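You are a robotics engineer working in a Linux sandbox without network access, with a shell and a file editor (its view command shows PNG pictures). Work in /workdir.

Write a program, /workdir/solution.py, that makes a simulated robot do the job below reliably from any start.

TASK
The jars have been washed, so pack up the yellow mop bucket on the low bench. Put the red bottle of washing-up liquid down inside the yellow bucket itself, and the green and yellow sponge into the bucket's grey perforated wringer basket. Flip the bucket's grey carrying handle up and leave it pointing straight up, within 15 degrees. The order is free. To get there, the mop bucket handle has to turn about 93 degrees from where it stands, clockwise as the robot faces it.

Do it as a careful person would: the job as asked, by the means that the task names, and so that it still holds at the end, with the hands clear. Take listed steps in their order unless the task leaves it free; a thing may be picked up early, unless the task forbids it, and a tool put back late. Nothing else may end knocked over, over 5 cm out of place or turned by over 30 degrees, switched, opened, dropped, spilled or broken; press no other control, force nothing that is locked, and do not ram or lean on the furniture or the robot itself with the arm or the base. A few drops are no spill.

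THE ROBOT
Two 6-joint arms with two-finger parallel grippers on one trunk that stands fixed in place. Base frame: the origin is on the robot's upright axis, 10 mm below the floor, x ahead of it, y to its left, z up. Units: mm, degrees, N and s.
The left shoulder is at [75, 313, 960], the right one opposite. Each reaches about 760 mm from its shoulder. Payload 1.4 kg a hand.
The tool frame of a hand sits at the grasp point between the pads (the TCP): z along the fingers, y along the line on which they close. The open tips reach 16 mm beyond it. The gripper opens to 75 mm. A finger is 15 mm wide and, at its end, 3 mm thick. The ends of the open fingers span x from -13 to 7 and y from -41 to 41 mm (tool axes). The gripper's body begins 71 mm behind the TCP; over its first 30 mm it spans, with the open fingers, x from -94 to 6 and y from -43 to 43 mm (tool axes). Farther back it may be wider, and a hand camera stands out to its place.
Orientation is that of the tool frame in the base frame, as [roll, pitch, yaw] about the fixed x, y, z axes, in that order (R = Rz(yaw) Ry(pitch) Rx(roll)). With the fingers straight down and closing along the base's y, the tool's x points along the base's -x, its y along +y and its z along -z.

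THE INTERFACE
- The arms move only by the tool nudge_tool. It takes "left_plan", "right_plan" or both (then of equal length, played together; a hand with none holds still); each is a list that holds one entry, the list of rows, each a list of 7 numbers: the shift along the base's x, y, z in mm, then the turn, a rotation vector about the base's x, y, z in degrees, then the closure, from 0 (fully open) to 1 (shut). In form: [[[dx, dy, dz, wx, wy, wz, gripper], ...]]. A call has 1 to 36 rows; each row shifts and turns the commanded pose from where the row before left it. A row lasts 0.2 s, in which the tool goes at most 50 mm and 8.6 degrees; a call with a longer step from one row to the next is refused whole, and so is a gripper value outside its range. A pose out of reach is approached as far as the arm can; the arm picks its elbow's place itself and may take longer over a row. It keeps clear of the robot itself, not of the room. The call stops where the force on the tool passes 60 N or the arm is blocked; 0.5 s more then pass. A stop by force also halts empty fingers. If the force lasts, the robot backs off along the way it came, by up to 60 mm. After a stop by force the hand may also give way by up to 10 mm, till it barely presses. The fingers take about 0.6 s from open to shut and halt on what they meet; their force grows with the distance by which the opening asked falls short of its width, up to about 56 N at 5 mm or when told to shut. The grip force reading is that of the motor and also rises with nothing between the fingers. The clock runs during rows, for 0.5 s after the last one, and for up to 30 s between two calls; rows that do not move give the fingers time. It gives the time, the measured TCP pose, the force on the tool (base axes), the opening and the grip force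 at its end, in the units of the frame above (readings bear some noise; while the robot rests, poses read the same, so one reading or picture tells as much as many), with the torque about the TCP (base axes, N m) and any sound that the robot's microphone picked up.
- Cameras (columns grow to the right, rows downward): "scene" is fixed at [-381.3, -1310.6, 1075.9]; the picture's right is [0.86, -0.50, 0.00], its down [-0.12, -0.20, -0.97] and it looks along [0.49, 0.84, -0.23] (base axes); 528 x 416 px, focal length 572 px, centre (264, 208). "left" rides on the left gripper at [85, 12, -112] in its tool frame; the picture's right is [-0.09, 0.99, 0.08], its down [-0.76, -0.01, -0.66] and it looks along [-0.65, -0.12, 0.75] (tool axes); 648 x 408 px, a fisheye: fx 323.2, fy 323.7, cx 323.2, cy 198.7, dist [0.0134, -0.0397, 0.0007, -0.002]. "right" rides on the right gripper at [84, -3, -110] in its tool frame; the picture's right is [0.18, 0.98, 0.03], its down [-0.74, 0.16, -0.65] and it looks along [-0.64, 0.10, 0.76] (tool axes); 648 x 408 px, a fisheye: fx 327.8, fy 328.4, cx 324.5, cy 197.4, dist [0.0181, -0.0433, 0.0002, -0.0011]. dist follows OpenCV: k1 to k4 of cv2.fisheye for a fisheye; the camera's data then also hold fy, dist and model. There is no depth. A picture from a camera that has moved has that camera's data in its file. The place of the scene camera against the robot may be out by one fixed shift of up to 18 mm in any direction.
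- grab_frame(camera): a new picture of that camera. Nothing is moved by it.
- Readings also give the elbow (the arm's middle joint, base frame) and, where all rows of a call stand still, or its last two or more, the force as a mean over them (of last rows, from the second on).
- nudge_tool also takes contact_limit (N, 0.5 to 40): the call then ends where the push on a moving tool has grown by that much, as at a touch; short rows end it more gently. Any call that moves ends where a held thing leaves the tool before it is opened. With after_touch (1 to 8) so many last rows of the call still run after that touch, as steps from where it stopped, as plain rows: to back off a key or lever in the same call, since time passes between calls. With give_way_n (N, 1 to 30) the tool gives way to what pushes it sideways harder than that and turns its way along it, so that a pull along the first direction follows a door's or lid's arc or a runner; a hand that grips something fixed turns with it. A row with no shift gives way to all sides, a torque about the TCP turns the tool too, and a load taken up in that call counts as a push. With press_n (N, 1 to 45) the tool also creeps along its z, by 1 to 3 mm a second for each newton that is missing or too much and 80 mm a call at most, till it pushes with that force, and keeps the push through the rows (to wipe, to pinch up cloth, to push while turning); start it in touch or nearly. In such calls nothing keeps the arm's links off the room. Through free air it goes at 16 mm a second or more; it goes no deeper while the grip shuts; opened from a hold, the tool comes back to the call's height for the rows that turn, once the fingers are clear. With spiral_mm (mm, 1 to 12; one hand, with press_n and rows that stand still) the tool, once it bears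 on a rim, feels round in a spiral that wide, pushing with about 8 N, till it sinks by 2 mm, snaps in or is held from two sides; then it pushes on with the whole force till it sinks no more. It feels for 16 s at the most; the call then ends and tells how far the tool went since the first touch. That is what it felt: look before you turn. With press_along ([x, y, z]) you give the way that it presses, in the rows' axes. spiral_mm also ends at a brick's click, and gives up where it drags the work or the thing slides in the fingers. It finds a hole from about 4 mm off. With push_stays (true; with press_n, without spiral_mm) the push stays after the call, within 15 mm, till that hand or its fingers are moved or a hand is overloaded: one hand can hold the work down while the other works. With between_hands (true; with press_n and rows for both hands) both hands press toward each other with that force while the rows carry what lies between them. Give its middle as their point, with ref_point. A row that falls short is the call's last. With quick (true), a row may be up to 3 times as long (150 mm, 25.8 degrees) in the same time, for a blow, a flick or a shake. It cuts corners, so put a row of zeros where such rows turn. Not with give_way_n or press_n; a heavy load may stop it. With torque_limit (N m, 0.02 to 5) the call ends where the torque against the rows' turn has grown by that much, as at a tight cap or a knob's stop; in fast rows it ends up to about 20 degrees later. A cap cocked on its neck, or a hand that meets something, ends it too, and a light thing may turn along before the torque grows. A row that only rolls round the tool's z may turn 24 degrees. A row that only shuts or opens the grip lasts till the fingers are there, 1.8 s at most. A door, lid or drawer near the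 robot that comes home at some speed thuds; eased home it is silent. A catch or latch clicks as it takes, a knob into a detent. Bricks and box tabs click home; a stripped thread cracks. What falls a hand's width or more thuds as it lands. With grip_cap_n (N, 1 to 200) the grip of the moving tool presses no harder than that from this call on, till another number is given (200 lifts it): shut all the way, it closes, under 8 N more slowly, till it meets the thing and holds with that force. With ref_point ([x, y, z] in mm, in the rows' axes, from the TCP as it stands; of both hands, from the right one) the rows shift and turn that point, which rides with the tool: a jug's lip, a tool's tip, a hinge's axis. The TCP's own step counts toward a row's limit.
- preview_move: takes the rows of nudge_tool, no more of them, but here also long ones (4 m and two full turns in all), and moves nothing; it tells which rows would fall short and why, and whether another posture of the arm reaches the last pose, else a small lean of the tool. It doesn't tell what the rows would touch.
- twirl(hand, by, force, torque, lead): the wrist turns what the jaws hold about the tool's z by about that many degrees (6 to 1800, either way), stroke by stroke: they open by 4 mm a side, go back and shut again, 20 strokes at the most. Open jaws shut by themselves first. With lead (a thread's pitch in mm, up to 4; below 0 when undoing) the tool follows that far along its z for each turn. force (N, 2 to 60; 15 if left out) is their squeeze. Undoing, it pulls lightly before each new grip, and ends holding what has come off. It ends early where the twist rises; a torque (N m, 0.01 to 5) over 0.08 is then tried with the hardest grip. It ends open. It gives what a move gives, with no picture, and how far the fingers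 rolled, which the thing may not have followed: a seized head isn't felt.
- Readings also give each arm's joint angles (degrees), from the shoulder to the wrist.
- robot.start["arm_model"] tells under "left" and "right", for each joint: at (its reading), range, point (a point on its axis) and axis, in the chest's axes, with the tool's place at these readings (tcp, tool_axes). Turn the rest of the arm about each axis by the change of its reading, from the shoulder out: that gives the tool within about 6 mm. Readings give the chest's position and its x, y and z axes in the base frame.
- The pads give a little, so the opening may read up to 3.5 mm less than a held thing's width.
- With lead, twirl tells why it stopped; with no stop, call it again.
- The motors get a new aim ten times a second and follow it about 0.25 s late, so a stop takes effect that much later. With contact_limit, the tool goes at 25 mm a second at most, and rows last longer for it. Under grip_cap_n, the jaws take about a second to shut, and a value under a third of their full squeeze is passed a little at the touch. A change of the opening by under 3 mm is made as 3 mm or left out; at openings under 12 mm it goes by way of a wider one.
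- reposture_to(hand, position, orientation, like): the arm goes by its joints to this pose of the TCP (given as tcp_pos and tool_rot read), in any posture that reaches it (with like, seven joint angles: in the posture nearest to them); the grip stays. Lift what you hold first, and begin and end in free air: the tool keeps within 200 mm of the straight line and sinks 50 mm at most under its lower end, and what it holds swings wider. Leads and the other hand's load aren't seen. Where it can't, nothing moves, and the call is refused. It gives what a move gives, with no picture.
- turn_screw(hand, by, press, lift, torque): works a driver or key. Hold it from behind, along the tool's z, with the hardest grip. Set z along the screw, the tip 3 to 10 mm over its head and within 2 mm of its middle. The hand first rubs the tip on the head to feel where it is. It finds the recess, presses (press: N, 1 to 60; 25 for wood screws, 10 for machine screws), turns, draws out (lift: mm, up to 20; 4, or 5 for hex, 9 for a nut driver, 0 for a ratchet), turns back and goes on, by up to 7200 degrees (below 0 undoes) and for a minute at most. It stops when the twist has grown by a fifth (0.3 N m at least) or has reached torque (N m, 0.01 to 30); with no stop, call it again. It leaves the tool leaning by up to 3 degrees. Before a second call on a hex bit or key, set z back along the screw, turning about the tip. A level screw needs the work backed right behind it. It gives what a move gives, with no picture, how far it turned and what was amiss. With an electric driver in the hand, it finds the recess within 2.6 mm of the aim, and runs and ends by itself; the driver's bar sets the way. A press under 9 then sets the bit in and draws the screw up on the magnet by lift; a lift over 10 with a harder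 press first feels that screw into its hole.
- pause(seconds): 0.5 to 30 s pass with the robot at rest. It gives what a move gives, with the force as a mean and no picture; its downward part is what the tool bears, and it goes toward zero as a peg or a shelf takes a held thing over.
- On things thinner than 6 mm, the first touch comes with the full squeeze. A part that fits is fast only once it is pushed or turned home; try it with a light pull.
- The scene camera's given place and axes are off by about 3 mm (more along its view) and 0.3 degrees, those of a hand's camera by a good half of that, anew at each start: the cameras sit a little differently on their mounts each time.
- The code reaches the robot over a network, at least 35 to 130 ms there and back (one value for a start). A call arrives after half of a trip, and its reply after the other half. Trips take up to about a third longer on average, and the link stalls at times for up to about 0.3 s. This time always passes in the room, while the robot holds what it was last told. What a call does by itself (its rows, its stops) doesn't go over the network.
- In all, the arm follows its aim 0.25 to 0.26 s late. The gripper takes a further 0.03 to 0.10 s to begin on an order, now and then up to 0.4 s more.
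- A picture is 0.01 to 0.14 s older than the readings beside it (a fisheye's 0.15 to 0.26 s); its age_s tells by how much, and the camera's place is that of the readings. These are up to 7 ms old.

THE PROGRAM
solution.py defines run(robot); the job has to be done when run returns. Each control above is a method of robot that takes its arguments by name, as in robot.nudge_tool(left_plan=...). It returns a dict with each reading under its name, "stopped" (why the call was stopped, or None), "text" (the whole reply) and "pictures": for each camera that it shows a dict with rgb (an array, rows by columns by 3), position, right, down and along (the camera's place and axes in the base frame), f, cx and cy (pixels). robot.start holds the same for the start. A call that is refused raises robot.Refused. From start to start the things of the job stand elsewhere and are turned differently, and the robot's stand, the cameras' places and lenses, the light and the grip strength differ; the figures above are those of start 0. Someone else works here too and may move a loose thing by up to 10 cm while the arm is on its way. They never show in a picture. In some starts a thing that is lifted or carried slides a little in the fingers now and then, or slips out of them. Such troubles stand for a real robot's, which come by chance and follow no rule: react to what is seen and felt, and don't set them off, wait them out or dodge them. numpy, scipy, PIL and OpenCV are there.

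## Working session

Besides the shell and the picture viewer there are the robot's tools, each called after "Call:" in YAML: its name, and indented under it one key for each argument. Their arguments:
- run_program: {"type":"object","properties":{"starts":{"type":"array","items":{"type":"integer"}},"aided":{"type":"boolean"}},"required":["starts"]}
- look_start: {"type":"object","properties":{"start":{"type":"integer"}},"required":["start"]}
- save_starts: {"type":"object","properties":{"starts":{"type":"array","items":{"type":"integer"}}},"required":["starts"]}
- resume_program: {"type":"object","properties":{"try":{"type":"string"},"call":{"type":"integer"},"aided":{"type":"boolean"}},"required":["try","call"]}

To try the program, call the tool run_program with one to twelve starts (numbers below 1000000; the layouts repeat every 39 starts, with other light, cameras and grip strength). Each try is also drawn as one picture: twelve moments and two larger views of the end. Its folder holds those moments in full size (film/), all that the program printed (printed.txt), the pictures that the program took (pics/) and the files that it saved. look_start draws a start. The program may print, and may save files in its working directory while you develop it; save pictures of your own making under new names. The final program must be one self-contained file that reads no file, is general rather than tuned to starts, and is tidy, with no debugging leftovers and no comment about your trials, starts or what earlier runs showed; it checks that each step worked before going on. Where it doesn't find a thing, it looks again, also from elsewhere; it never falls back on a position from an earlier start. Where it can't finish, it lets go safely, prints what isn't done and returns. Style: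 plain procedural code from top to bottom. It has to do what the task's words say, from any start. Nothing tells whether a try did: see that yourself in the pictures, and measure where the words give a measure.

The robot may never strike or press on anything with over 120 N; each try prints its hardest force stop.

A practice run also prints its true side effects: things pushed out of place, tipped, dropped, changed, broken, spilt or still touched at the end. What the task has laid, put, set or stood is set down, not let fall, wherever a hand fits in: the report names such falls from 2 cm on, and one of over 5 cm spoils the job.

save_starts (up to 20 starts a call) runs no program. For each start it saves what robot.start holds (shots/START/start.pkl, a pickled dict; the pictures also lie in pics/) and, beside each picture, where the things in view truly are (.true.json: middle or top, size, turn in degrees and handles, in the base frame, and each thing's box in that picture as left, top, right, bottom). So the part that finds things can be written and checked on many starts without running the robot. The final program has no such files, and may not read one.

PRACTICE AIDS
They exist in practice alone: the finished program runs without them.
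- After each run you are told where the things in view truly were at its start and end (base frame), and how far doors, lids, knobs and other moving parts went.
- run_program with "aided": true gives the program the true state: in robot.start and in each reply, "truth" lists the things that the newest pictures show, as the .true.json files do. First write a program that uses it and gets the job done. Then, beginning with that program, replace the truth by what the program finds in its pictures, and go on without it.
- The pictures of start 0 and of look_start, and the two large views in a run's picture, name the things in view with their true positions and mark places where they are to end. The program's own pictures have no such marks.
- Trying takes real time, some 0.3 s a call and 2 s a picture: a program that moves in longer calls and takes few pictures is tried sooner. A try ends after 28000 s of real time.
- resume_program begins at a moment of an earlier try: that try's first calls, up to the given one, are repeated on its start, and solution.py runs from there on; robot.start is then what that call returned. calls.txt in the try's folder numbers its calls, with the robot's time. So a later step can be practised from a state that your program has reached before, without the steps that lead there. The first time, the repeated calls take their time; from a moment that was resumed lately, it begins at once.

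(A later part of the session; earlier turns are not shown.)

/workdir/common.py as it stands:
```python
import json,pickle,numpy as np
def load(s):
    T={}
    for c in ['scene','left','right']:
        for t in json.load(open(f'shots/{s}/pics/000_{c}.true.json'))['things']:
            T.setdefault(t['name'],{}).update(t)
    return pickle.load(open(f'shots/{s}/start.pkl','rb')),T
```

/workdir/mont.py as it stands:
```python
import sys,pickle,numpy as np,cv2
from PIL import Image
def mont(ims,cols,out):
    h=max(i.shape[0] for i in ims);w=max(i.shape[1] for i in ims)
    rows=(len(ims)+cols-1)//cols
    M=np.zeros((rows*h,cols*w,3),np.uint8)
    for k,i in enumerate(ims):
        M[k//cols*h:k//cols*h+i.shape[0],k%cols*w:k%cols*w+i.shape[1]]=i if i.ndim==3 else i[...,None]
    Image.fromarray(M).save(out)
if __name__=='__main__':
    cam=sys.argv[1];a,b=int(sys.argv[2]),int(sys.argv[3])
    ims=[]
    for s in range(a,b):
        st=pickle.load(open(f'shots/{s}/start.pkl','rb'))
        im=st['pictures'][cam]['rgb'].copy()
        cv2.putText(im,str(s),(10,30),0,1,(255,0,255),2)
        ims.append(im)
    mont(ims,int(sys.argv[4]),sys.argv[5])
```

View /workdir/runs/003_start23/film.png

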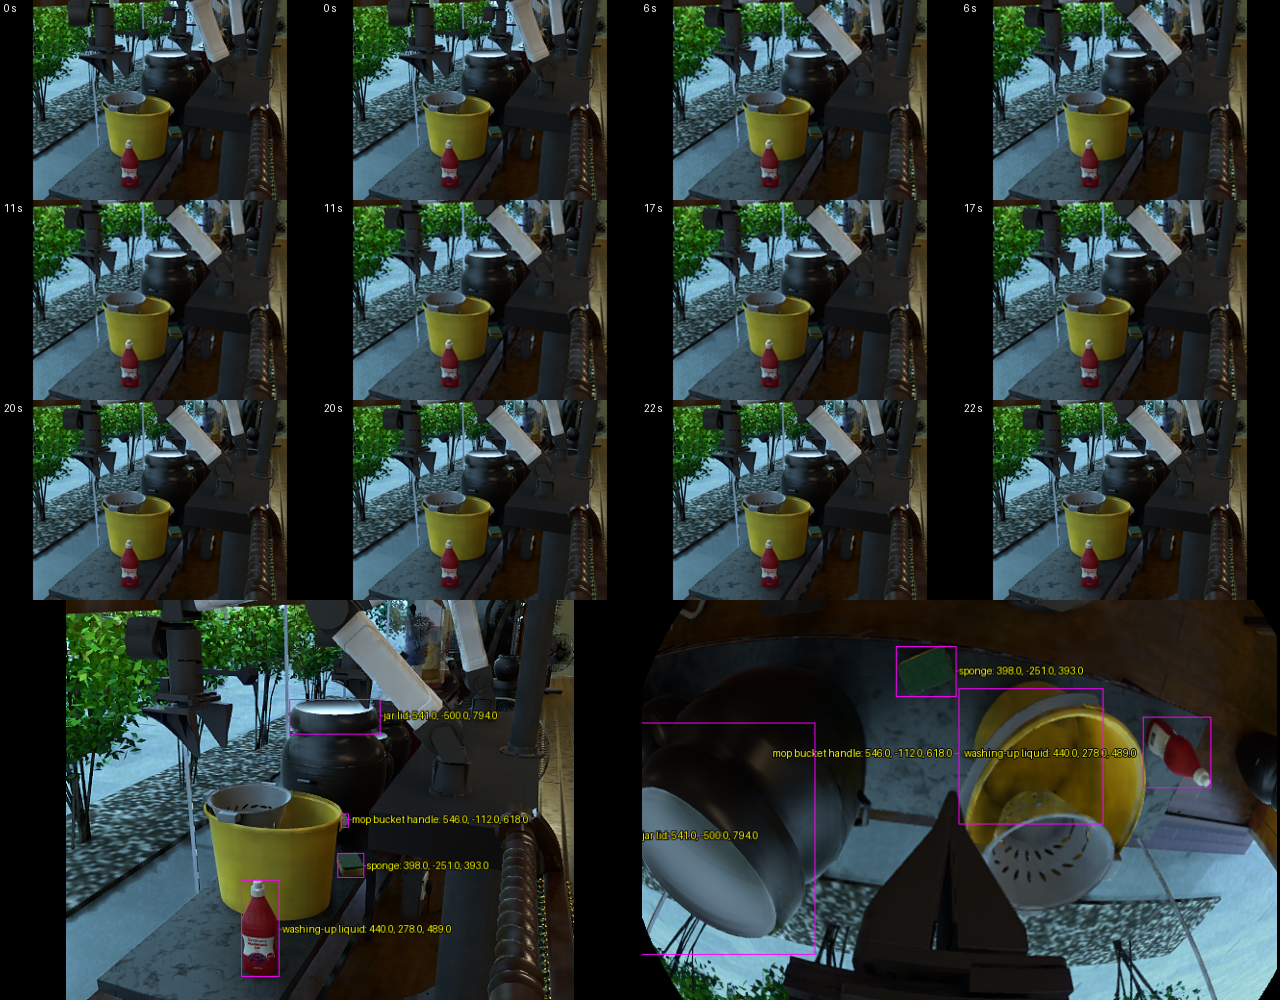

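```bash
cd /workdir; cat > kin.py <<'E'
import numpy as np
from scipy.spatial.transform import Rotation as Rot

SIDE = {'left': 1.0, 'right': -1.0}
SH_OFF, UPPER, FORE, WRIST, TOOL_Z, TOOL_X, BEND = 20.0, 264.0, 252.2, 74.0, 166.5, 44.0, np.radians(13.76)
LO = np.radians([-148, -88, 2, -88, 2, -118.0])
HI = np.radians([148, 118, 175, 88, 178, 118.0])
def base(hand): return np.array([60.0, 300.0 * SIDE[hand], 960.0])
def unit(v):
    v=np.asarray(v,float); return v/np.linalg.norm(v,axis=-1,keepdims=True)
def fk(hand, q):
    """q: azimuth, shoulder, elbow, pitch, yaw, roll (rad), right-arm sign convention"""
    er = np.array([np.cos(q[0]), np.sin(q[0]), 0]); et = np.array([-er[1], er[0], 0]); ez = np.array([0, 0, 1.0])
    d = lambda a: np.sin(a) * er + np.cos(a) * ez
    S = base(hand) + SH_OFF * er
    E = S + UPPER * d(q[1]); P = E + FORE * d(q[1] + q[2] - BEND)
    a = q[1] + q[2] + q[3]
    W = P + WRIST * d(a)
    x0 = d(a + np.pi / 2)
    b = q[4] - np.pi / 2
    z = np.cos(b) * d(a) - np.sin(b) * et
    y0 = np.cross(z, x0)
    x = np.cos(q[5]) * x0 + np.sin(q[5]) * y0
    R = np.column_stack([x, np.cross(z, x), z])
    return W + TOOL_Z * z + TOOL_X * x, R, (S, E, P, W)
def ik(hand, p, R):
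    W = p - TOOL_Z * R[:, 2] - TOOL_X * R[:, 0] - base(hand)
    az = np.arctan2(W[1], W[0])
    er = np.array([np.cos(az), np.sin(az), 0]); et = np.array([-er[1], er[0], 0])
    z = R[:, 2]
    b = -np.arcsin(np.clip(z @ et, -1, 1))
    a = np.arctan2(z @ er, z[2]) % (2 * np.pi)
    r = np.hypot(W[0], W[1]) - SH_OFF - WRIST * np.sin(a); h = W[2] - WRIST * np.cos(a)
    c = (r * r + h * h - UPPER ** 2 - FORE ** 2) / (2 * UPPER * FORE)
    if abs(c) > 1: return None
    e = np.arccos(c)
    s = np.arctan2(r, h) - np.arctan2(FORE * np.sin(e), UPPER + FORE * np.cos(e))
    x0 = np.cos(a) * er - np.sin(a) * np.array([0, 0, 1.0])
    roll = np.arctan2(R[:, 0] @ np.cross(z, x0), R[:, 0] @ x0)
    return np.array([az, s, e + BEND, a - s - e - BEND, b + np.pi / 2, roll])
def ok(q, m=2):
    return q is not None and np.all(q > LO + np.radians(m)) and np.all(q < HI - np.radians(m))
def rpy(o): return Rot.from_euler('xyz', o, degrees=True).as_matrix()
E
python3 - <<'E'
from kin import *
from common import *
np.set_printoptions(precision=1,suppress=True,linewidth=200)
for s in [0,1,11,39]:
    st,T=load(s)
    for h in SIDE:
        q=ik(h,np.array(st[h+'_tcp_pos']),rpy(st[h+'_tool_rot']))
        print(h,np.degrees(q),st[h+'_joint angles'],fk(h,q)[0]-st[h+'_tcp_pos'])
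np.set_printoptions(precision=2,suppress=True,linewidth=200)
for s in range(0,40,3):
    st,T=load(s)
    for h in SIDE:
        R=rpy(st[h+'_tool_rot']);c=st['pictures'][h]
        print(s,h,R.T@(c['position']-st[h+'_tcp_pos']),R.T@c['along'],R.T@c['right'],c['f'],c['cx'],c['cy'])
E
```

```text
left [40.   4.3 92.3 83.1 89.3 39.9] [-40.1, 4.3, 0.0, 92.3, 83.0, 90.7, -40.0] [0. 0. 0.]
right [45.  18.5 83.3 77.8 89.6 44.8] [45.0, 18.5, 0.0, 83.3, 77.7, 89.5, 44.8] [0. 0. 0.]
left [-12.   15.3  83.3  81.   89.6 -12.1] [12.0, 15.3, 0.0, 83.3, 80.9, 90.4, 12.1] [ 0. -0.  0.]
right [24.  25.5 82.7 71.7 89.6 24. ] [24.0, 25.4, 0.0, 82.8, 71.7, 89.6, 24.0] [-0.  0.  0.]
left [78.5 20.3 95.8 64.4 89.5 78.3] [-78.6, 20.3, 0.0, 95.8, 64.5, 90.5, -78.3] [ 0.  0. -0.]
right [51.4 32.1 81.3 66.3 89.6 51.2] [51.4, 32.1, 0.0, 81.4, 66.2, 89.6, 51.1] [-0.  0.  0.]
left [43.2 24.4 88.  67.  89.3 42.9] [-43.2, 24.4, 0.0, 88.1, 66.9, 90.7, -42.9] [ 0.  0. -0.]
right [42.7 14.  84.7 81.  89.6 42.6] [42.6, 14.0, 0.0, 84.8, 80.9, 89.5, 42.5] [0. 0. 0.]
0 left [  84.98   10.83 -113.36] [-0.65 -0.12  0.75] [-0.09  0.99  0.08] 323.2 323.2 198.7
0 right [  82.52   -3.07 -109.14] [-0.64  0.1   0.76] [0.18 0.98 0.03] 327.8 324.5 197.4
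3 left [  80.72    3.33 -108.33] [-0.62 -0.07  0.78] [-0.17  0.98 -0.05] 327.0 323.1 204.5
3 right [  78.57  -12.24 -108.91] [-0.58  0.01  0.81] [0.07 1.   0.04] 345.9 313.4 202.0
6 left [  79.      7.98 -110.08] [-0.63 -0.05  0.78] [-0.12  0.99 -0.02] 328.0 338.3 200.7
6 right [  80.56  -11.45 -106.9 ] [-0.59 -0.01  0.81] [0.02 1.   0.02] 345.6 326.4 207.5
9 left [  78.21    8.87 -108.96] [-0.6  -0.13  0.79] [-0.12  0.99  0.07] 338.2 330.6 203.4
9 right [  80.81  -10.08 -111.43] [-0.57  0.11  0.81] [0.2  0.98 0.01] 337.9 306.2 208.6
12 left [  83.11    8.89 -112.95] [-0.62 -0.01  0.78] [-0.11  0.99 -0.07] 338.2 328.7 205.9
12 right [  79.15   -2.6  -109.15] [-0.64  0.01  0.77] [0.12 0.99 0.09] 319.9 317.4 200.9
15 left [  77.17    6.36 -109.01] [-0.64 -0.11  0.76] [-0.17  0.98 -0.  ] 333.0 310.8 191.8
15 right [  86.83   -6.68 -111.33] [-0.61  0.03  0.8 ] [0.08 1.   0.02] 332.3 332.3 199.6
18 left [  84.89    2.44 -109.13] [-0.66 -0.05  0.75] [-0.03  1.    0.04] 315.4 330.0 206.4
18 right [  75.48  -13.14 -106.98] [-0.54  0.09  0.84] [ 0.14  0.99 -0.01] 343.4 335.3 194.5
21 left [  86.44    8.44 -112.94] [-0.65 -0.04  0.76] [-0.01  1.    0.05] 318.3 325.6 209.2
21 right [  80.13   -2.54 -108.07] [-0.57  0.04  0.82] [0.14 0.99 0.04] 325.2 308.0 199.3
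24 left [  80.13    2.96 -112.2 ] [-0.54 -0.01  0.84] [-0.04  1.   -0.01] 323.5 317.2 215.0
24 right [  85.23  -13.48 -110.6 ] [-0.64  0.03  0.77] [0.12 0.99 0.06] 336.1 334.3 204.0
27 left [  84.52    3.64 -112.63] [-0.61 -0.12  0.78] [-0.06  0.99  0.11] 328.0 316.7 202.2
27 right [  77.79   -5.43 -108.19] [-0.65  0.01  0.76] [0.07 1.   0.04] 327.9 325.7 209.0
30 left [  84.65    2.04 -108.59] [-0.6  -0.05  0.8 ] [-0.01  1.    0.05] 334.9 329.5 200.1
30 right [  76.1    -8.98 -107.97] [-0.67  0.05  0.74] [0.11 0.99 0.04] 338.2 319.7 206.7
33 left [  82.69    9.34 -107.81] [-0.61 -0.06  0.79] [-0.16  0.99 -0.04] 316.9 334.4 196.5
33 right [  74.99   -3.19 -106.32] [-0.63  0.12  0.77] [0.2  0.98 0.01] 327.7 329.8 194.2
36 left [  81.04    1.88 -110.4 ] [-0.55 -0.11  0.82] [-0.16  0.99  0.03] 330.9 331.0 202.8
36 right [  81.23   -8.43 -111.3 ] [-0.63 -0.    0.78] [0.06 1.   0.05] 323.0 315.6 204.8
39 left [  78.78    4.83 -109.6 ] [-0.56 -0.09  0.83] [-0.05  1.    0.08] 322.9 316.0 197.3
39 right [  76.49   -1.84 -106.29] [-0.67  0.04  0.74] [0.1  0.99 0.04] 328.4 335.8 213.8
```

```bash
cd /workdir; cat > devlib.py <<'E'
import pickle
CMD={}; GRIP={'left':0.,'right':0.}; LAST={}; LOG=[]
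def init(robot):
    LAST.update(robot.start)
    for h in SIDE: CMD[h]=(np.array(robot.start[h+'_tcp_pos']),rpy(robot.start[h+'_tool_rot']))
def play(robot,h,poses,**kw):
    rows=[];p0,R0=CMD[h]
    for p,R in poses:
        rows.append([*map(float,p-p0),*map(float,Rot.from_matrix(R@R0.T).as_rotvec(degrees=True)),GRIP[h]]);p0,R0=p,R
    for i in range(0,len(rows),36):
        r=robot.nudge_tool(**{h+'_plan':[rows[i:i+36]]},**kw);LAST.update(r)
        if r['stopped']: print('STOP',r['stopped']);break
    CMD[h]=(p0,R0)
    return r
def goq(robot,h,p,R,mm=30,dg=7):
    q0=ik(h,*CMD[h]);q1=ik(h,p,R)
    for n in range(1,200):
        P=[fk(h,q0+(q1-q0)*k/n)[:2] for k in range(n+1)]
        if all(np.linalg.norm(a[0]-b[0])<mm and Rot.from_matrix(a[1]@b[1].T).magnitude()<np.radians(dg) for a,b in zip(P,P[1:])):break
    return play(robot,h,P[1:]+[P[-1]]*2)
def line(robot,h,p,R=None,mm=20,dg=6,**kw):
    p0,R0=CMD[h];R=R0 if R is None else R;p=np.array(p,float)
    w=Rot.from_matrix(R@R0.T).as_rotvec()
    n=int(max(1,np.ceil(np.linalg.norm(p-p0)/mm),np.ceil(np.degrees(np.linalg.norm(w))/dg)))
    return play(robot,h,[(p0+(p-p0)*k/n,Rot.from_rotvec(w*k/n).as_matrix()@R0) for k in range(1,n+1)],**kw)
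def grip(robot,h,g,**kw):
    GRIP[h]=float(g); return play(robot,h,[CMD[h]],**kw)
def snap(robot,c,tag=''):
    r=robot.grab_frame(camera=c)
    LOG.append(dict(tag=tag,cam=c,pic=r['pictures'][c],truth=r.get('truth'),read={k:v for k,v in LAST.items() if k not in('pictures','truth','text')},cmd=dict(CMD)))
    return r['pictures'][c]
def dump(): pickle.dump(LOG,open('log.pkl','wb'))
def frame(z,x):
    z=unit(z);x=np.array(x,float);x=unit(x-(x@z)*z);return np.column_stack([x,np.cross(z,x),z])
def truth(r): return {t['name']:t for t in r['truth']}
E
cat > e1.py <<'E'
def run(robot):
    init(robot);T=truth(robot.start);H=T['mop bucket handle']
    piv=np.array(H['pivot']);rng=np.random.default_rng(1)
    snap(robot,'scene')
    park={h:fk(h,np.radians([35*SIDE[h],-10,95,70,90,0]))[:2] for h in SIDE}
    for h in SIDE: goq(robot,h,*park[h])
    snap(robot,'scene')
    for h in SIDE:
        n=0
        while n<12:
            z=unit(rng.normal(size=3));x=rng.normal(size=3);R=frame(z,x)
            view=R@unit([-.3,0,.95]);d=rng.uniform(330,520)
            cam=piv-view*d;p=cam-R@[82,0,-110]
            q=ik(h,p,R)
            if not ok(q,5) or p[2]<800 or cam[2]<800 or p[0]<230 or cam[0]<230 or p[1]<-150 or p[0]>560:continue
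            q0=ik(h,*CMD[h])
            if min(fk(h,q0+(q-q0)*t)[0][2] for t in np.linspace(0,1,20))<790:continue
            r=goq(robot,h,p,R);n+=1
            print(h,np.degrees(q).round(),(np.array(r[h+'_tcp_pos'])-p).round(1),Rot.from_matrix(rpy(r[h+'_tool_rot'])@R.T).as_rotvec(degrees=True).round(1),r[h+'_wrist_force'])
            snap(robot,h)
            if n%3==0:snap(robot,'scene')
        goq(robot,h,*park[h])
    dump()
E
cat kin.py devlib.py e1.py > solution.py
```

```text
(no output)
```

Call:
run_program:
  starts: [18,21]
  aided: true

```text
start 18: the program ran to its end; ended at 137 s after 64 calls; force stops 0; side effects: none; picture: runs/004_start18/film.png
truly, at the start (base frame, mm): washing-up liquid middle [450.0, 424.0, 503.0], turned 2.0 degrees; sponge middle [421.0, -188.0, 407.0]; mop bucket top [475.0, 16.0, 548.0], turned -87.0 degrees; mop bucket handle middle [379.0, 76.0, 632.0], turned to 93.0 degrees (shut 93.0, open -93.0)
truly, at the end (base frame, mm): washing-up liquid middle [450.0, 424.0, 503.0], turned 2.0 degrees; mop bucket top [466.0, 171.0, 395.0], turned -87.0 degrees; sponge middle [421.0, -188.0, 407.0]; mop bucket top [475.0, 16.0, 548.0], turned -87.0 degrees; mop bucket handle middle [379.0, 76.0, 632.0], turned to 93.0 degrees (shut 93.0, open -93.0); jar lid middle [604.0, -450.0, 808.0], turned -51.0 degrees
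truly, parts that move: mop bucket handle turns from 93 (shut) to -93 (open) degrees: 93 at the start, 93 to 93 on the way, 93 at the end
left [-19.  -8. 134.  29.  99.  38.] [1.8 0.7 4.5] [ 0.1 -0.1  0.6] [0.5, -0.4, 1.8]
left [-82.  32. 100.  62.  42. 108.] [-0.9  1.9  0.3] [-0.7  0.4  0.5] [0.0, 2.1, 0.0]
left [-22.  17. 124.  19.  94. -94.] [-1.7  0.5 -3.6] [ 0.7  0.4 -0.3] [2.7, -1.5, -1.6]
left [-57.  15.  98.  58.  62. 108.] [-1.4  1.  -5.6] [0.  0.6 0.6] [0.5, 0.2, -1.9]
left [  4.  49.  67.  73. 124. 105.] [-0.3  2.3  3.4] [ 0.6 -0.4 -0. ] [-11.5, -3.1, 0.7]
left [-19.  20. 119.  18. 101.   6.] [-0.7  0.2 -2.7] [-0.1  0.7  0. ] [2.3, -0.5, -1.2]
left [-21.  45.  75.  57. 102.  57.] [-1.   2.1  2.9] [ 0.  -0.2  0.9] [-5.9, 2.2, 0.0]
left [-11.  24.  96.  52. 108.  83.] [-0.9 -0.1 -3.4] [0.6 0.7 0.4] [3.0, -0.8, -0.1]
left [  2.   8. 114.  45. 117. 106.] [-2.   0.7 -1.5] [0.6 0.4 0.3] [5.5, -1.0, 0.9]
left [ 43.  30. 129.  47. 147. -27.] [ 1.2  1.4 -0.4] [ 0.8 -0.6 -0.6] [-0.1, -0.6, 0.8]
left [-15. -37. 156.  24.  99. 108.] [ 0.   0.8 -0.2] [-0.4  0.8  0.3] [2.2, 0.2, 0.4]
left [-69.  25.  94.  65.  52.  46.] [-0.4  1.9  1. ] [-0.6  0.2 -0.1] [-1.2, 4.0, -1.1]
right [ 23.  25. 107.  26.  65.  -7.] [ 3.5 -2.1  6.2] [ 0.  -0.5 -0.5] [0.7, 0.2, 1.9]
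right [ 16.  60.  58.  62.  53. 102.] [-0.1  1.   2.9] [-0.4 -0.8  0.7] [-8.1, -0.4, 0.3]
right [ 27.  16. 113.  26.  72. -90.] [ 0.7 -1.  -3.6] [-0.   0.9 -0.3] [3.2, 0.3, -0.4]
right [ 7. 50. 79. 50. 44. 55.] [-0.8  0.4  1.7] [-0.3 -0.5  0.4] [-3.5, -0.4, -0.2]
right [ 24.  61.  51.  62.  61. -26.] [0.2 0.5 4. ] [ 0.3 -0.1 -0.5] [-6.6, -1.9, -0.8]
right [  8.  14. 113.  39.  51.  49.] [ 0.2 -0.4 -2.6] [-0.4  0.4  0.3] [4.1, -0.5, 0.2]
right [19. 52. 53. 72. 60. 48.] [-0.  -0.1  3.7] [ 0.6 -0.4 -0.4] [-8.2, -2.8, -1.0]
right [ 53.  56.  38.  79. 103. -94.] [ 0.6 -0.4  2. ] [ 0.5 -0.1 -0.6] [4.5, 5.4, 2.5]
right [34. 47. 71. 50. 80. 98.] [-2.  -1.2 -7.3] [-0.6  0.4  0.6] [2.7, 1.4, -1.8]
right [  3.  29. 125.   7.  40.  17.] [ 0.  -0.8 -4. ] [-0.5  0.9  0. ] [2.7, 0.3, -1.1]
right [27. 15. 94. 53. 71. 41.] [-2.7  0.5 -5.6] [0.1 0.9 0.2] [0.0, -0.4, -2.5]
right [ 60.  44.  81.  39. 113. -24.] [-2.5 -2.5  1.6] [ 0.2  0.4 -0.6] [-2.0, -5.0, 0.7]

start 21: the program ran to its end; ended at 103 s after 62 calls; force stops 0; side effects: none; picture: runs/004_start21/film.png
truly, at the start (base frame, mm): washing-up liquid middle [397.0, 406.0, 499.0], turned 65.0 degrees; mop bucket top [431.0, 176.0, 390.0], turned -16.0 degrees; sponge middle [558.0, -81.0, 403.0]; mop bucket top [580.0, 133.0, 543.0], turned -16.0 degrees; mop bucket handle middle [492.0, 62.0, 628.0], turned to 93.0 degrees (shut 93.0, open -93.0)
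truly, at the end (base frame, mm): washing-up liquid middle [397.0, 406.0, 499.0], turned 65.0 degrees; mop bucket top [431.0, 176.0, 390.0], turned -16.0 degrees; sponge middle [558.0, -81.0, 403.0]; mop bucket top [580.0, 133.0, 543.0], turned -16.0 degrees; mop bucket handle middle [492.0, 62.0, 628.0], turned to 93.0 degrees (shut 93.0, open -93.0); jar lid middle [528.0, -507.0, 803.0], turned -107.0 degrees
truly, parts that move: mop bucket handle turns from 93 (shut) to -93 (open) degrees: 93 at the start, 93 to 93 on the way, 93 at the end
left [ -2.   1. 126.  30. 105.  53.] [-0.   0.9  2.3] [ 0.2 -0.1  0.5] [1.0, 0.3, 1.5]
left [ -9.  22. 117.  21.  98. -81.] [-0.8  1.5  4.9] [-0.2 -0.3 -0.3] [-2.8, 1.5, 1.0]
left [ -7.  27. 111.  23. 106.  18.] [-1.6  0.7  2.3] [ 0.  -0.2  0.3] [-4.1, -0.8, 1.0]
left [-11.  52.  62.  64. 102.  67.] [-0.2  2.8  4. ] [-0.5 -0.4  0.5] [-6.2, 1.5, -0.4]
left [  0.  34.  81.  60. 110.  94.] [ 0.3  1.6 -3.9] [ 0.6  0.6 -0. ] [5.7, 0.0, 0.6]
left [ 46.  44. 105.  62. 146. -22.] [0.2 1.1 2.3] [ 0.9 -0.4 -0.4] [0.9, -1.0, 1.9]
left [-57.  14. 110.  51.  52.  62.] [-1.5  1.3 -2.4] [-0.1  0.7  0.5] [2.4, -2.3, -0.3]
left [  6.  42.  68.  71. 114.  42.] [-1.2  2.5  2.7] [ 0.6 -0.4 -0.1] [-6.0, -0.3, -0.8]
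left [ 13.  24.  99.  52. 122. -39.] [-1.6  0.3 -3.4] [ 0.3  0.8 -0.5] [5.1, 0.9, -0.4]
left [  4.  24. 106.  37. 115.  17.] [-1.1  0.1 -0.5] [-0.2  0.6  0.2] [2.4, 1.3, -0.4]
left [ -39.  -11.  124.   43.   74. -106.] [-0.6 -0.1  0.8] [-0.4  0.  -0.3] [1.2, -0.2, -0.5]
left [ 26.  -8. 141.  31. 131. -54.] [1.1 1.8 1.2] [ 0.6 -0.   0. ] [0.2, -0.5, 1.2]
right [ 54.  28. 113.   5. 104.   1.] [1.5 2.3 5.3] [ 0.6 -0.   0.1] [0.3, -0.3, 1.2]
right [ 32.  31.  92.  30.  74. -85.] [-0.9 -0.5  4.1] [-0.1 -0.4 -0.1] [-4.1, -2.3, -0.3]
right [14. 63. 55. 54. 44. 65.] [-0.7  0.5  2.6] [-0.6 -0.7  0.4] [-7.6, -0.6, 1.6]
right [17. 25. 99. 34. 54. 60.] [-0.1 -0.8 -1.9] [ 0.1  0.5 -0. ] [1.7, 0.4, -0.3]
right [ 18.  29.  87.  48.  59. -17.] [-1.7 -1.8  2.8] [ 0.4 -0.1 -0.3] [-3.8, -0.8, -1.0]
right [ 13.  32. 122.  -5.  45.  31.] [0.4 0.7 3.9] [-0.6 -0.9  0.1] [1.4, 0.8, 0.7]
right [ 13.  37. 113.   1.  44.  31.] [-2.7 -2.3  3. ] [-0.5 -0.7 -0.3] [-3.7, -0.7, 1.2]
right [32. 32. 71. 57. 73. 46.] [-0.2 -2.7 -7.8] [-0.1  0.6  0.4] [0.9, 0.1, -2.0]
right [ 59.  71.  31.  61. 113. -24.] [ 0.  -0.   4.5] [ 0.5 -0.2 -0.2] [-3.4, -6.3, 0.2]
right [  17.   18.  123.    7.   58. -107.] [-0.6  1.4 -2.8] [-0.3  0.5 -0.3] [3.7, 1.6, -0.9]
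right [ 30.  16. 135. -13.  72. -87.] [-0.5 -1.5 -1.1] [-0.3  0.3  0.4] [2.7, 1.0, -1.1]
right [ 44.  29.  82.  45.  91. -91.] [-1.2 -1.8  3.3] [ 0.5 -0.3 -0. ] [-4.0, -3.9, -1.4]
```

```bash
cd /workdir; ls runs/004_start18; cat > show.py <<'E'
import sys,pickle,cv2,numpy as np
from mont import mont
L=pickle.load(open(sys.argv[1]+'/log.pkl','rb'))
idx=eval(sys.argv[2]);ims=[]
for i in idx:
    if i>=len(L):break
    im=(255*(L[i]['pic']['rgb']/255.)**0.7).astype(np.uint8)
    cv2.putText(im,f"{i} {L[i]['cam']} {L[i]['tag']}",(10,25),0,.7,(255,0,255),2);ims.append(im)
mont(ims,int(sys.argv[3]) if len(sys.argv)>3 else 3,'v/a.png')
E
python3 show.py runs/004_start18 "[2,3,4,5,6,7,8,18,19,20,21,22]"; python3 -c "
import pickle
L=pickle.load(open('runs/004_start18/log.pkl','rb'))
for t in L[2]['truth']:print(t)"
```

```text
calls.txt
film
film.png
log.pkl
pics
printed.txt
solution.py
{'name': 'washing-up liquid', 'centre': [450.0, 424.0, 503.0], 'size': [78.0, 50.0, 225.0], 'yaw': 2.0, 'tilt': 0, 'foot_top_z': [391.0, 616.0]}
{'name': 'sponge', 'centre': [421.0, -188.0, 407.0], 'corners': [[455.0, -230.0, 408.0], [447.0, -141.0, 420.0], [388.0, -146.0, 408.0], [395.0, -235.0, 394.0]], 'top_z': 423.0}
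{'name': 'mop bucket', 'top': [475.0, 16.0, 548.0], 'size': [91.0, 91.0], 'yaw': -87.0}
{'name': 'mop bucket handle', 'centre': [379.0, 76.0, 632.0], 'handles': [[329.0, 74.0, 629.0]], 'moves': 'turns', 'axis': [0.05, -1.0, 0.0], 'pivot': [471.0, 81.0, 637.0], 'now': 93.0, 'shut_open': [93.0, -93.0]}
{'name': 'jar lid', 'centre': [604.0, -450.0, 808.0], 'size': [295.0, 286.0, 54.0], 'yaw': -51.0, 'tilt': 0, 'foot_top_z': [781.0, 835.0]}
{'name': 'mop bucket', 'centre': [471.0, 81.0, 536.0], 'size': [376.0, 273.0, 290.0], 'yaw': -87.0, 'tilt': 0, 'foot_top_z': [391.0, 681.0]}
```

View /workdir/v/a.png

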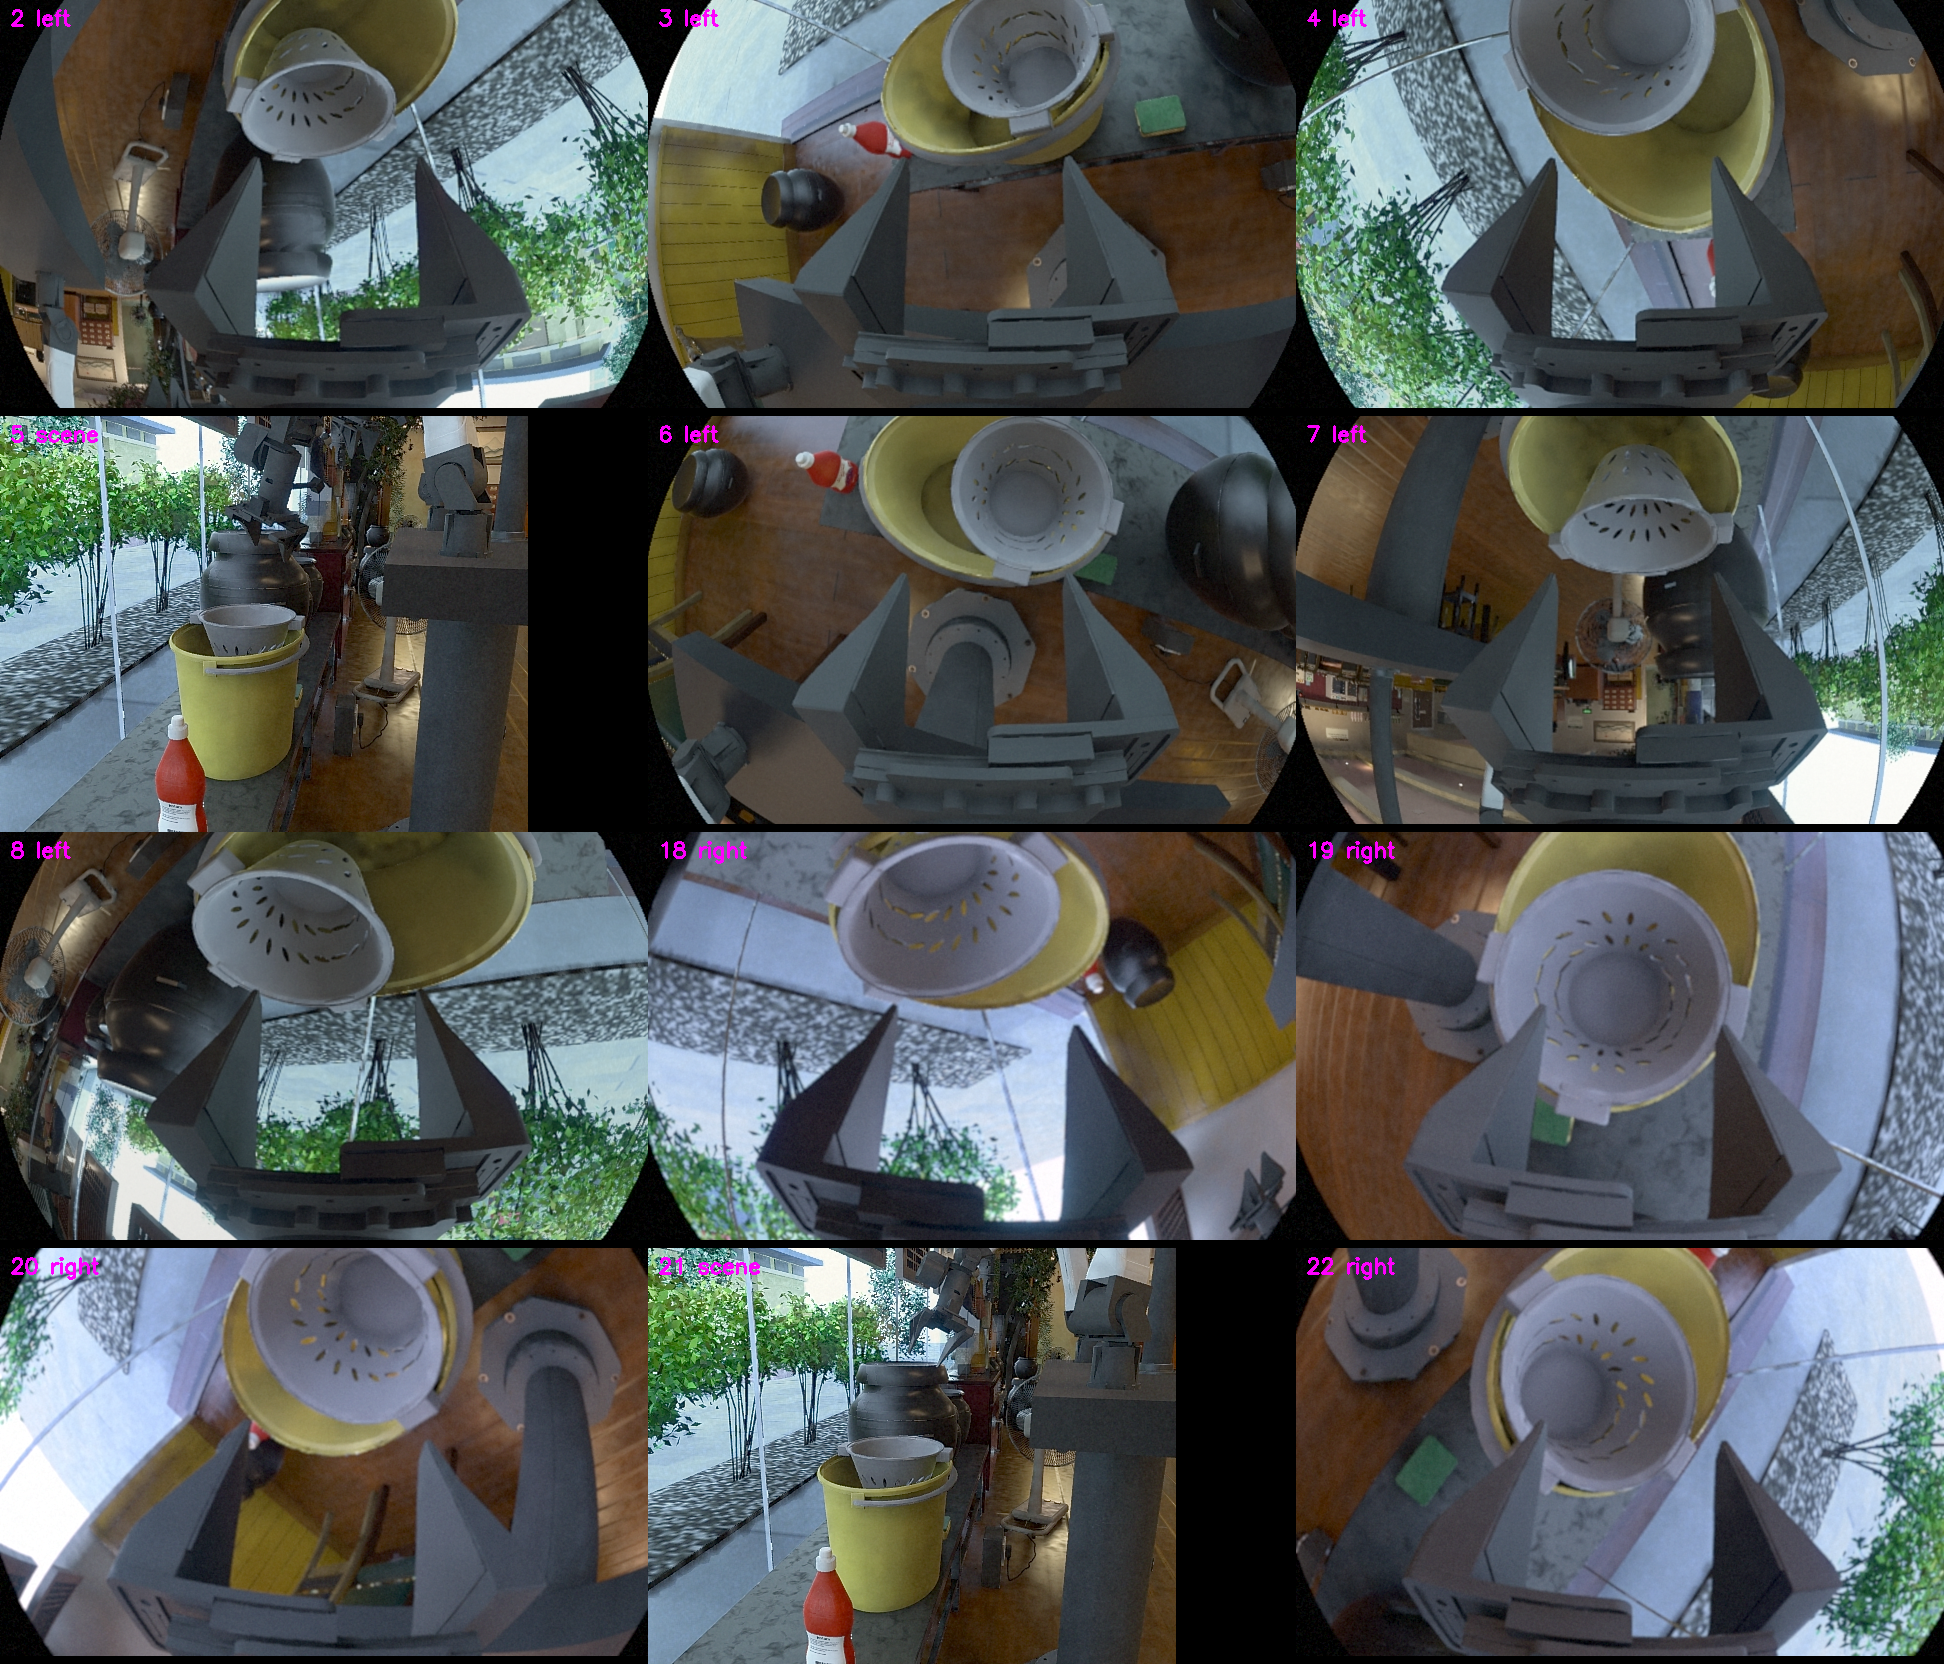

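```bash
cd /workdir; cat > e2.py <<'E'
def run(robot):
    init(robot);T=truth(robot.start);H=T['mop bucket handle']
    piv=np.array(H['pivot']);hp=np.array(H['handles'][0])
    park={h:fk(h,np.radians([35*SIDE[h],-10,95,70,90,0]))[:2] for h in SIDE}
    goq(robot,'left',np.array([330,300,850.]),frame([.5,0,-1],[-1,0,0]))
    goq(robot,'right',np.array([330,-200,800.]),frame([.5,.5,-1],[-1,0,0]))
    for h,p,z,x in [('right',[400,-110,650],[.4,1,-.3],[0,0,-1]),
        ('left',[400,200,760],[.7,-.3,-1],[-1,0,0]),
        ('left',[410,120,650],[1,-.3,-.4],[0,0,-1]),
        ('left',[430,110,640],[1,-.3,-.2],[0,1,-.2]),
        ('left',[430,110,600],[1,-.3,0],[0,1,-.2]),
        ('left',[430,110,630],[1,-.3,0],[0,0,-1]),
        ('left',[430,150,630],[1,-.3,0],[0,-1,-.2]),
        ('left',[430,240,630],[1,0,0],[0,-1,-.2]),
        ('left',[430,220,700],[1,0,-.5],[0,-1,-.2]),
        ('left',[400,150,760],[0,0,-1],[-1,0,0]),
        ('left',[330,120,680],[0,0,-1],[-1,0,0]),
        ('left',[330,120,680],[0,0,-1],[0,1,0]),
        ('left',[430,120,750],[0,0,-1],[0,1,0]),
        ('left',[470,120,730],[0,0,-1],[0,1,0]),
        ]:
        R=frame(z,x);p=np.array(p,float);q=ik(h,p,R)
        print(h,p,None if q is None else np.degrees(q).round(),ok(q))
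        if not ok(q):continue
        r=goq(robot,h,p,R)
        print((np.array(r[h+'_tcp_pos'])-p).round(1))
        for c in ['left','right','scene']:snap(robot,c)
    dump()
E
cat kin.py devlib.py e2.py > solution.py
```

```text
(no output)
```

Call:
run_program:
  starts: [33]
  aided: true

```text
start 33: the program ran to its end; ended at 20 s after 26 calls; force stops 0; side effects: none; picture: runs/005_start33/film.png
truly, at the start (base frame, mm): washing-up liquid middle [442.0, 402.0, 501.0], turned 98.0 degrees; sponge middle [456.0, -275.0, 405.0]; mop bucket top [616.0, 29.0, 546.0], turned -86.0 degrees; mop bucket handle middle [519.0, 87.0, 630.0], turned to 93.0 degrees (shut 93.0, open -93.0)
truly, at the end (base frame, mm): washing-up liquid middle [442.0, 402.0, 501.0], turned 98.0 degrees; mop bucket top [605.0, 184.0, 393.0], turned -86.0 degrees; sponge middle [456.0, -275.0, 405.0]; mop bucket top [616.0, 29.0, 546.0], turned -86.0 degrees; mop bucket handle middle [519.0, 87.0, 630.0], turned to 93.0 degrees (shut 93.0, open -93.0); mop bucket middle [612.0, 94.0, 534.0], turned -86.0 degrees; jar lid middle [507.0, -556.0, 806.0], turned -48.0 degrees; earthenware jar middle [507.0, -556.0, 594.0], turned -48.0 degrees
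truly, parts that move: mop bucket handle turns from 93 (shut) to -93 (open) degrees: 93 at the start, 93 to 93 on the way, 93 at the end
right [ 400. -110.  650.] [ 10.  77. 129. -88.  35. -23.] False
left [400. 200. 760.] [-11.  25. 142. -23.  98. -18.] True
[-1.5  2.6  2.5]
left [410. 120. 650.] [ -33.   78.  136. -103.   75.   -6.] False
left [430. 110. 640.] [ -42.   95.  117. -111.   65.   70.] False
left [430. 110. 600.] [ -43.  114.   95. -119.   64.   78.] False
left [430. 110. 630.] [ -34.  102.  115. -127.   73.    0.] False
left [430. 150. 630.] [ -15.  111.  109. -130.   91.  -78.] False
left [430. 240. 630.] [  -5.  114.  111. -135.   85.  -79.] False
left [430. 220. 700.] [  -9.   72.  148. -103.   82.  -84.] False
left [400. 150. 760.] [-21.  45.  94.  41.  90. -21.] True
[-0.9  1.1  4.1]
left [330. 120. 680.] [-30.  50. 110.  20.  90. -30.] True
[ 2.7 -1.6  4.4]
left [330. 120. 680.] [-40.  49. 113.  18.  90.  50.] True
[-1.6  2.2 -1.5]
left [430. 120. 750.] [-31.  50.  87.  43.  90.  59.] True
[-0.2 -1.2  3.5]
left [470. 120. 730.] [-29.  59.  74.  47.  90.  61.] True
[-0.1 -1.5  5.9]
```

```bash
cd /workdir; python3 show.py runs/005_start33 "[3,4,5,6,7,8,9,10,11,15,16,17]"; python3 -c "
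import pickle
L=pickle.load(open('runs/005_start33/log.pkl','rb'))
for t in L[-1]['truth']:print(t)"
```

```text
{'name': 'washing-up liquid', 'centre': [442.0, 402.0, 501.0], 'size': [78.0, 50.0, 225.0], 'yaw': 98.0, 'tilt': 0, 'foot_top_z': [389.0, 614.0]}
{'name': 'mop bucket', 'top': [605.0, 184.0, 393.0], 'size': [98.0, 125.0], 'yaw': -86.0}
{'name': 'sponge', 'centre': [456.0, -275.0, 405.0], 'corners': [[501.0, -304.0, 406.0], [500.0, -244.0, 392.0], [410.0, -246.0, 392.0], [411.0, -306.0, 392.0]], 'top_z': 421.0}
{'name': 'mop bucket', 'top': [616.0, 29.0, 546.0], 'size': [91.0, 91.0], 'yaw': -86.0}
{'name': 'mop bucket handle', 'centre': [519.0, 87.0, 630.0], 'handles': [[469.0, 83.0, 627.0]], 'moves': 'turns', 'axis': [0.07, -1.0, 0.0], 'pivot': [612.0, 94.0, 635.0], 'now': 93.0, 'shut_open': [93.0, -93.0]}
{'name': 'mop bucket', 'centre': [612.0, 94.0, 534.0], 'size': [376.0, 273.0, 290.0], 'yaw': -86.0, 'tilt': 0, 'foot_top_z': [389.0, 679.0]}
{'name': 'jar lid', 'centre': [507.0, -556.0, 806.0], 'size': [295.0, 286.0, 54.0], 'yaw': -48.0, 'tilt': 0, 'foot_top_z': [779.0, 833.0]}
{'name': 'earthenware jar', 'centre': [507.0, -556.0, 594.0], 'size': [356.0, 339.0, 410.0], 'yaw': -48.0, 'tilt': 0, 'foot_top_z': [389.0, 799.0]}
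```

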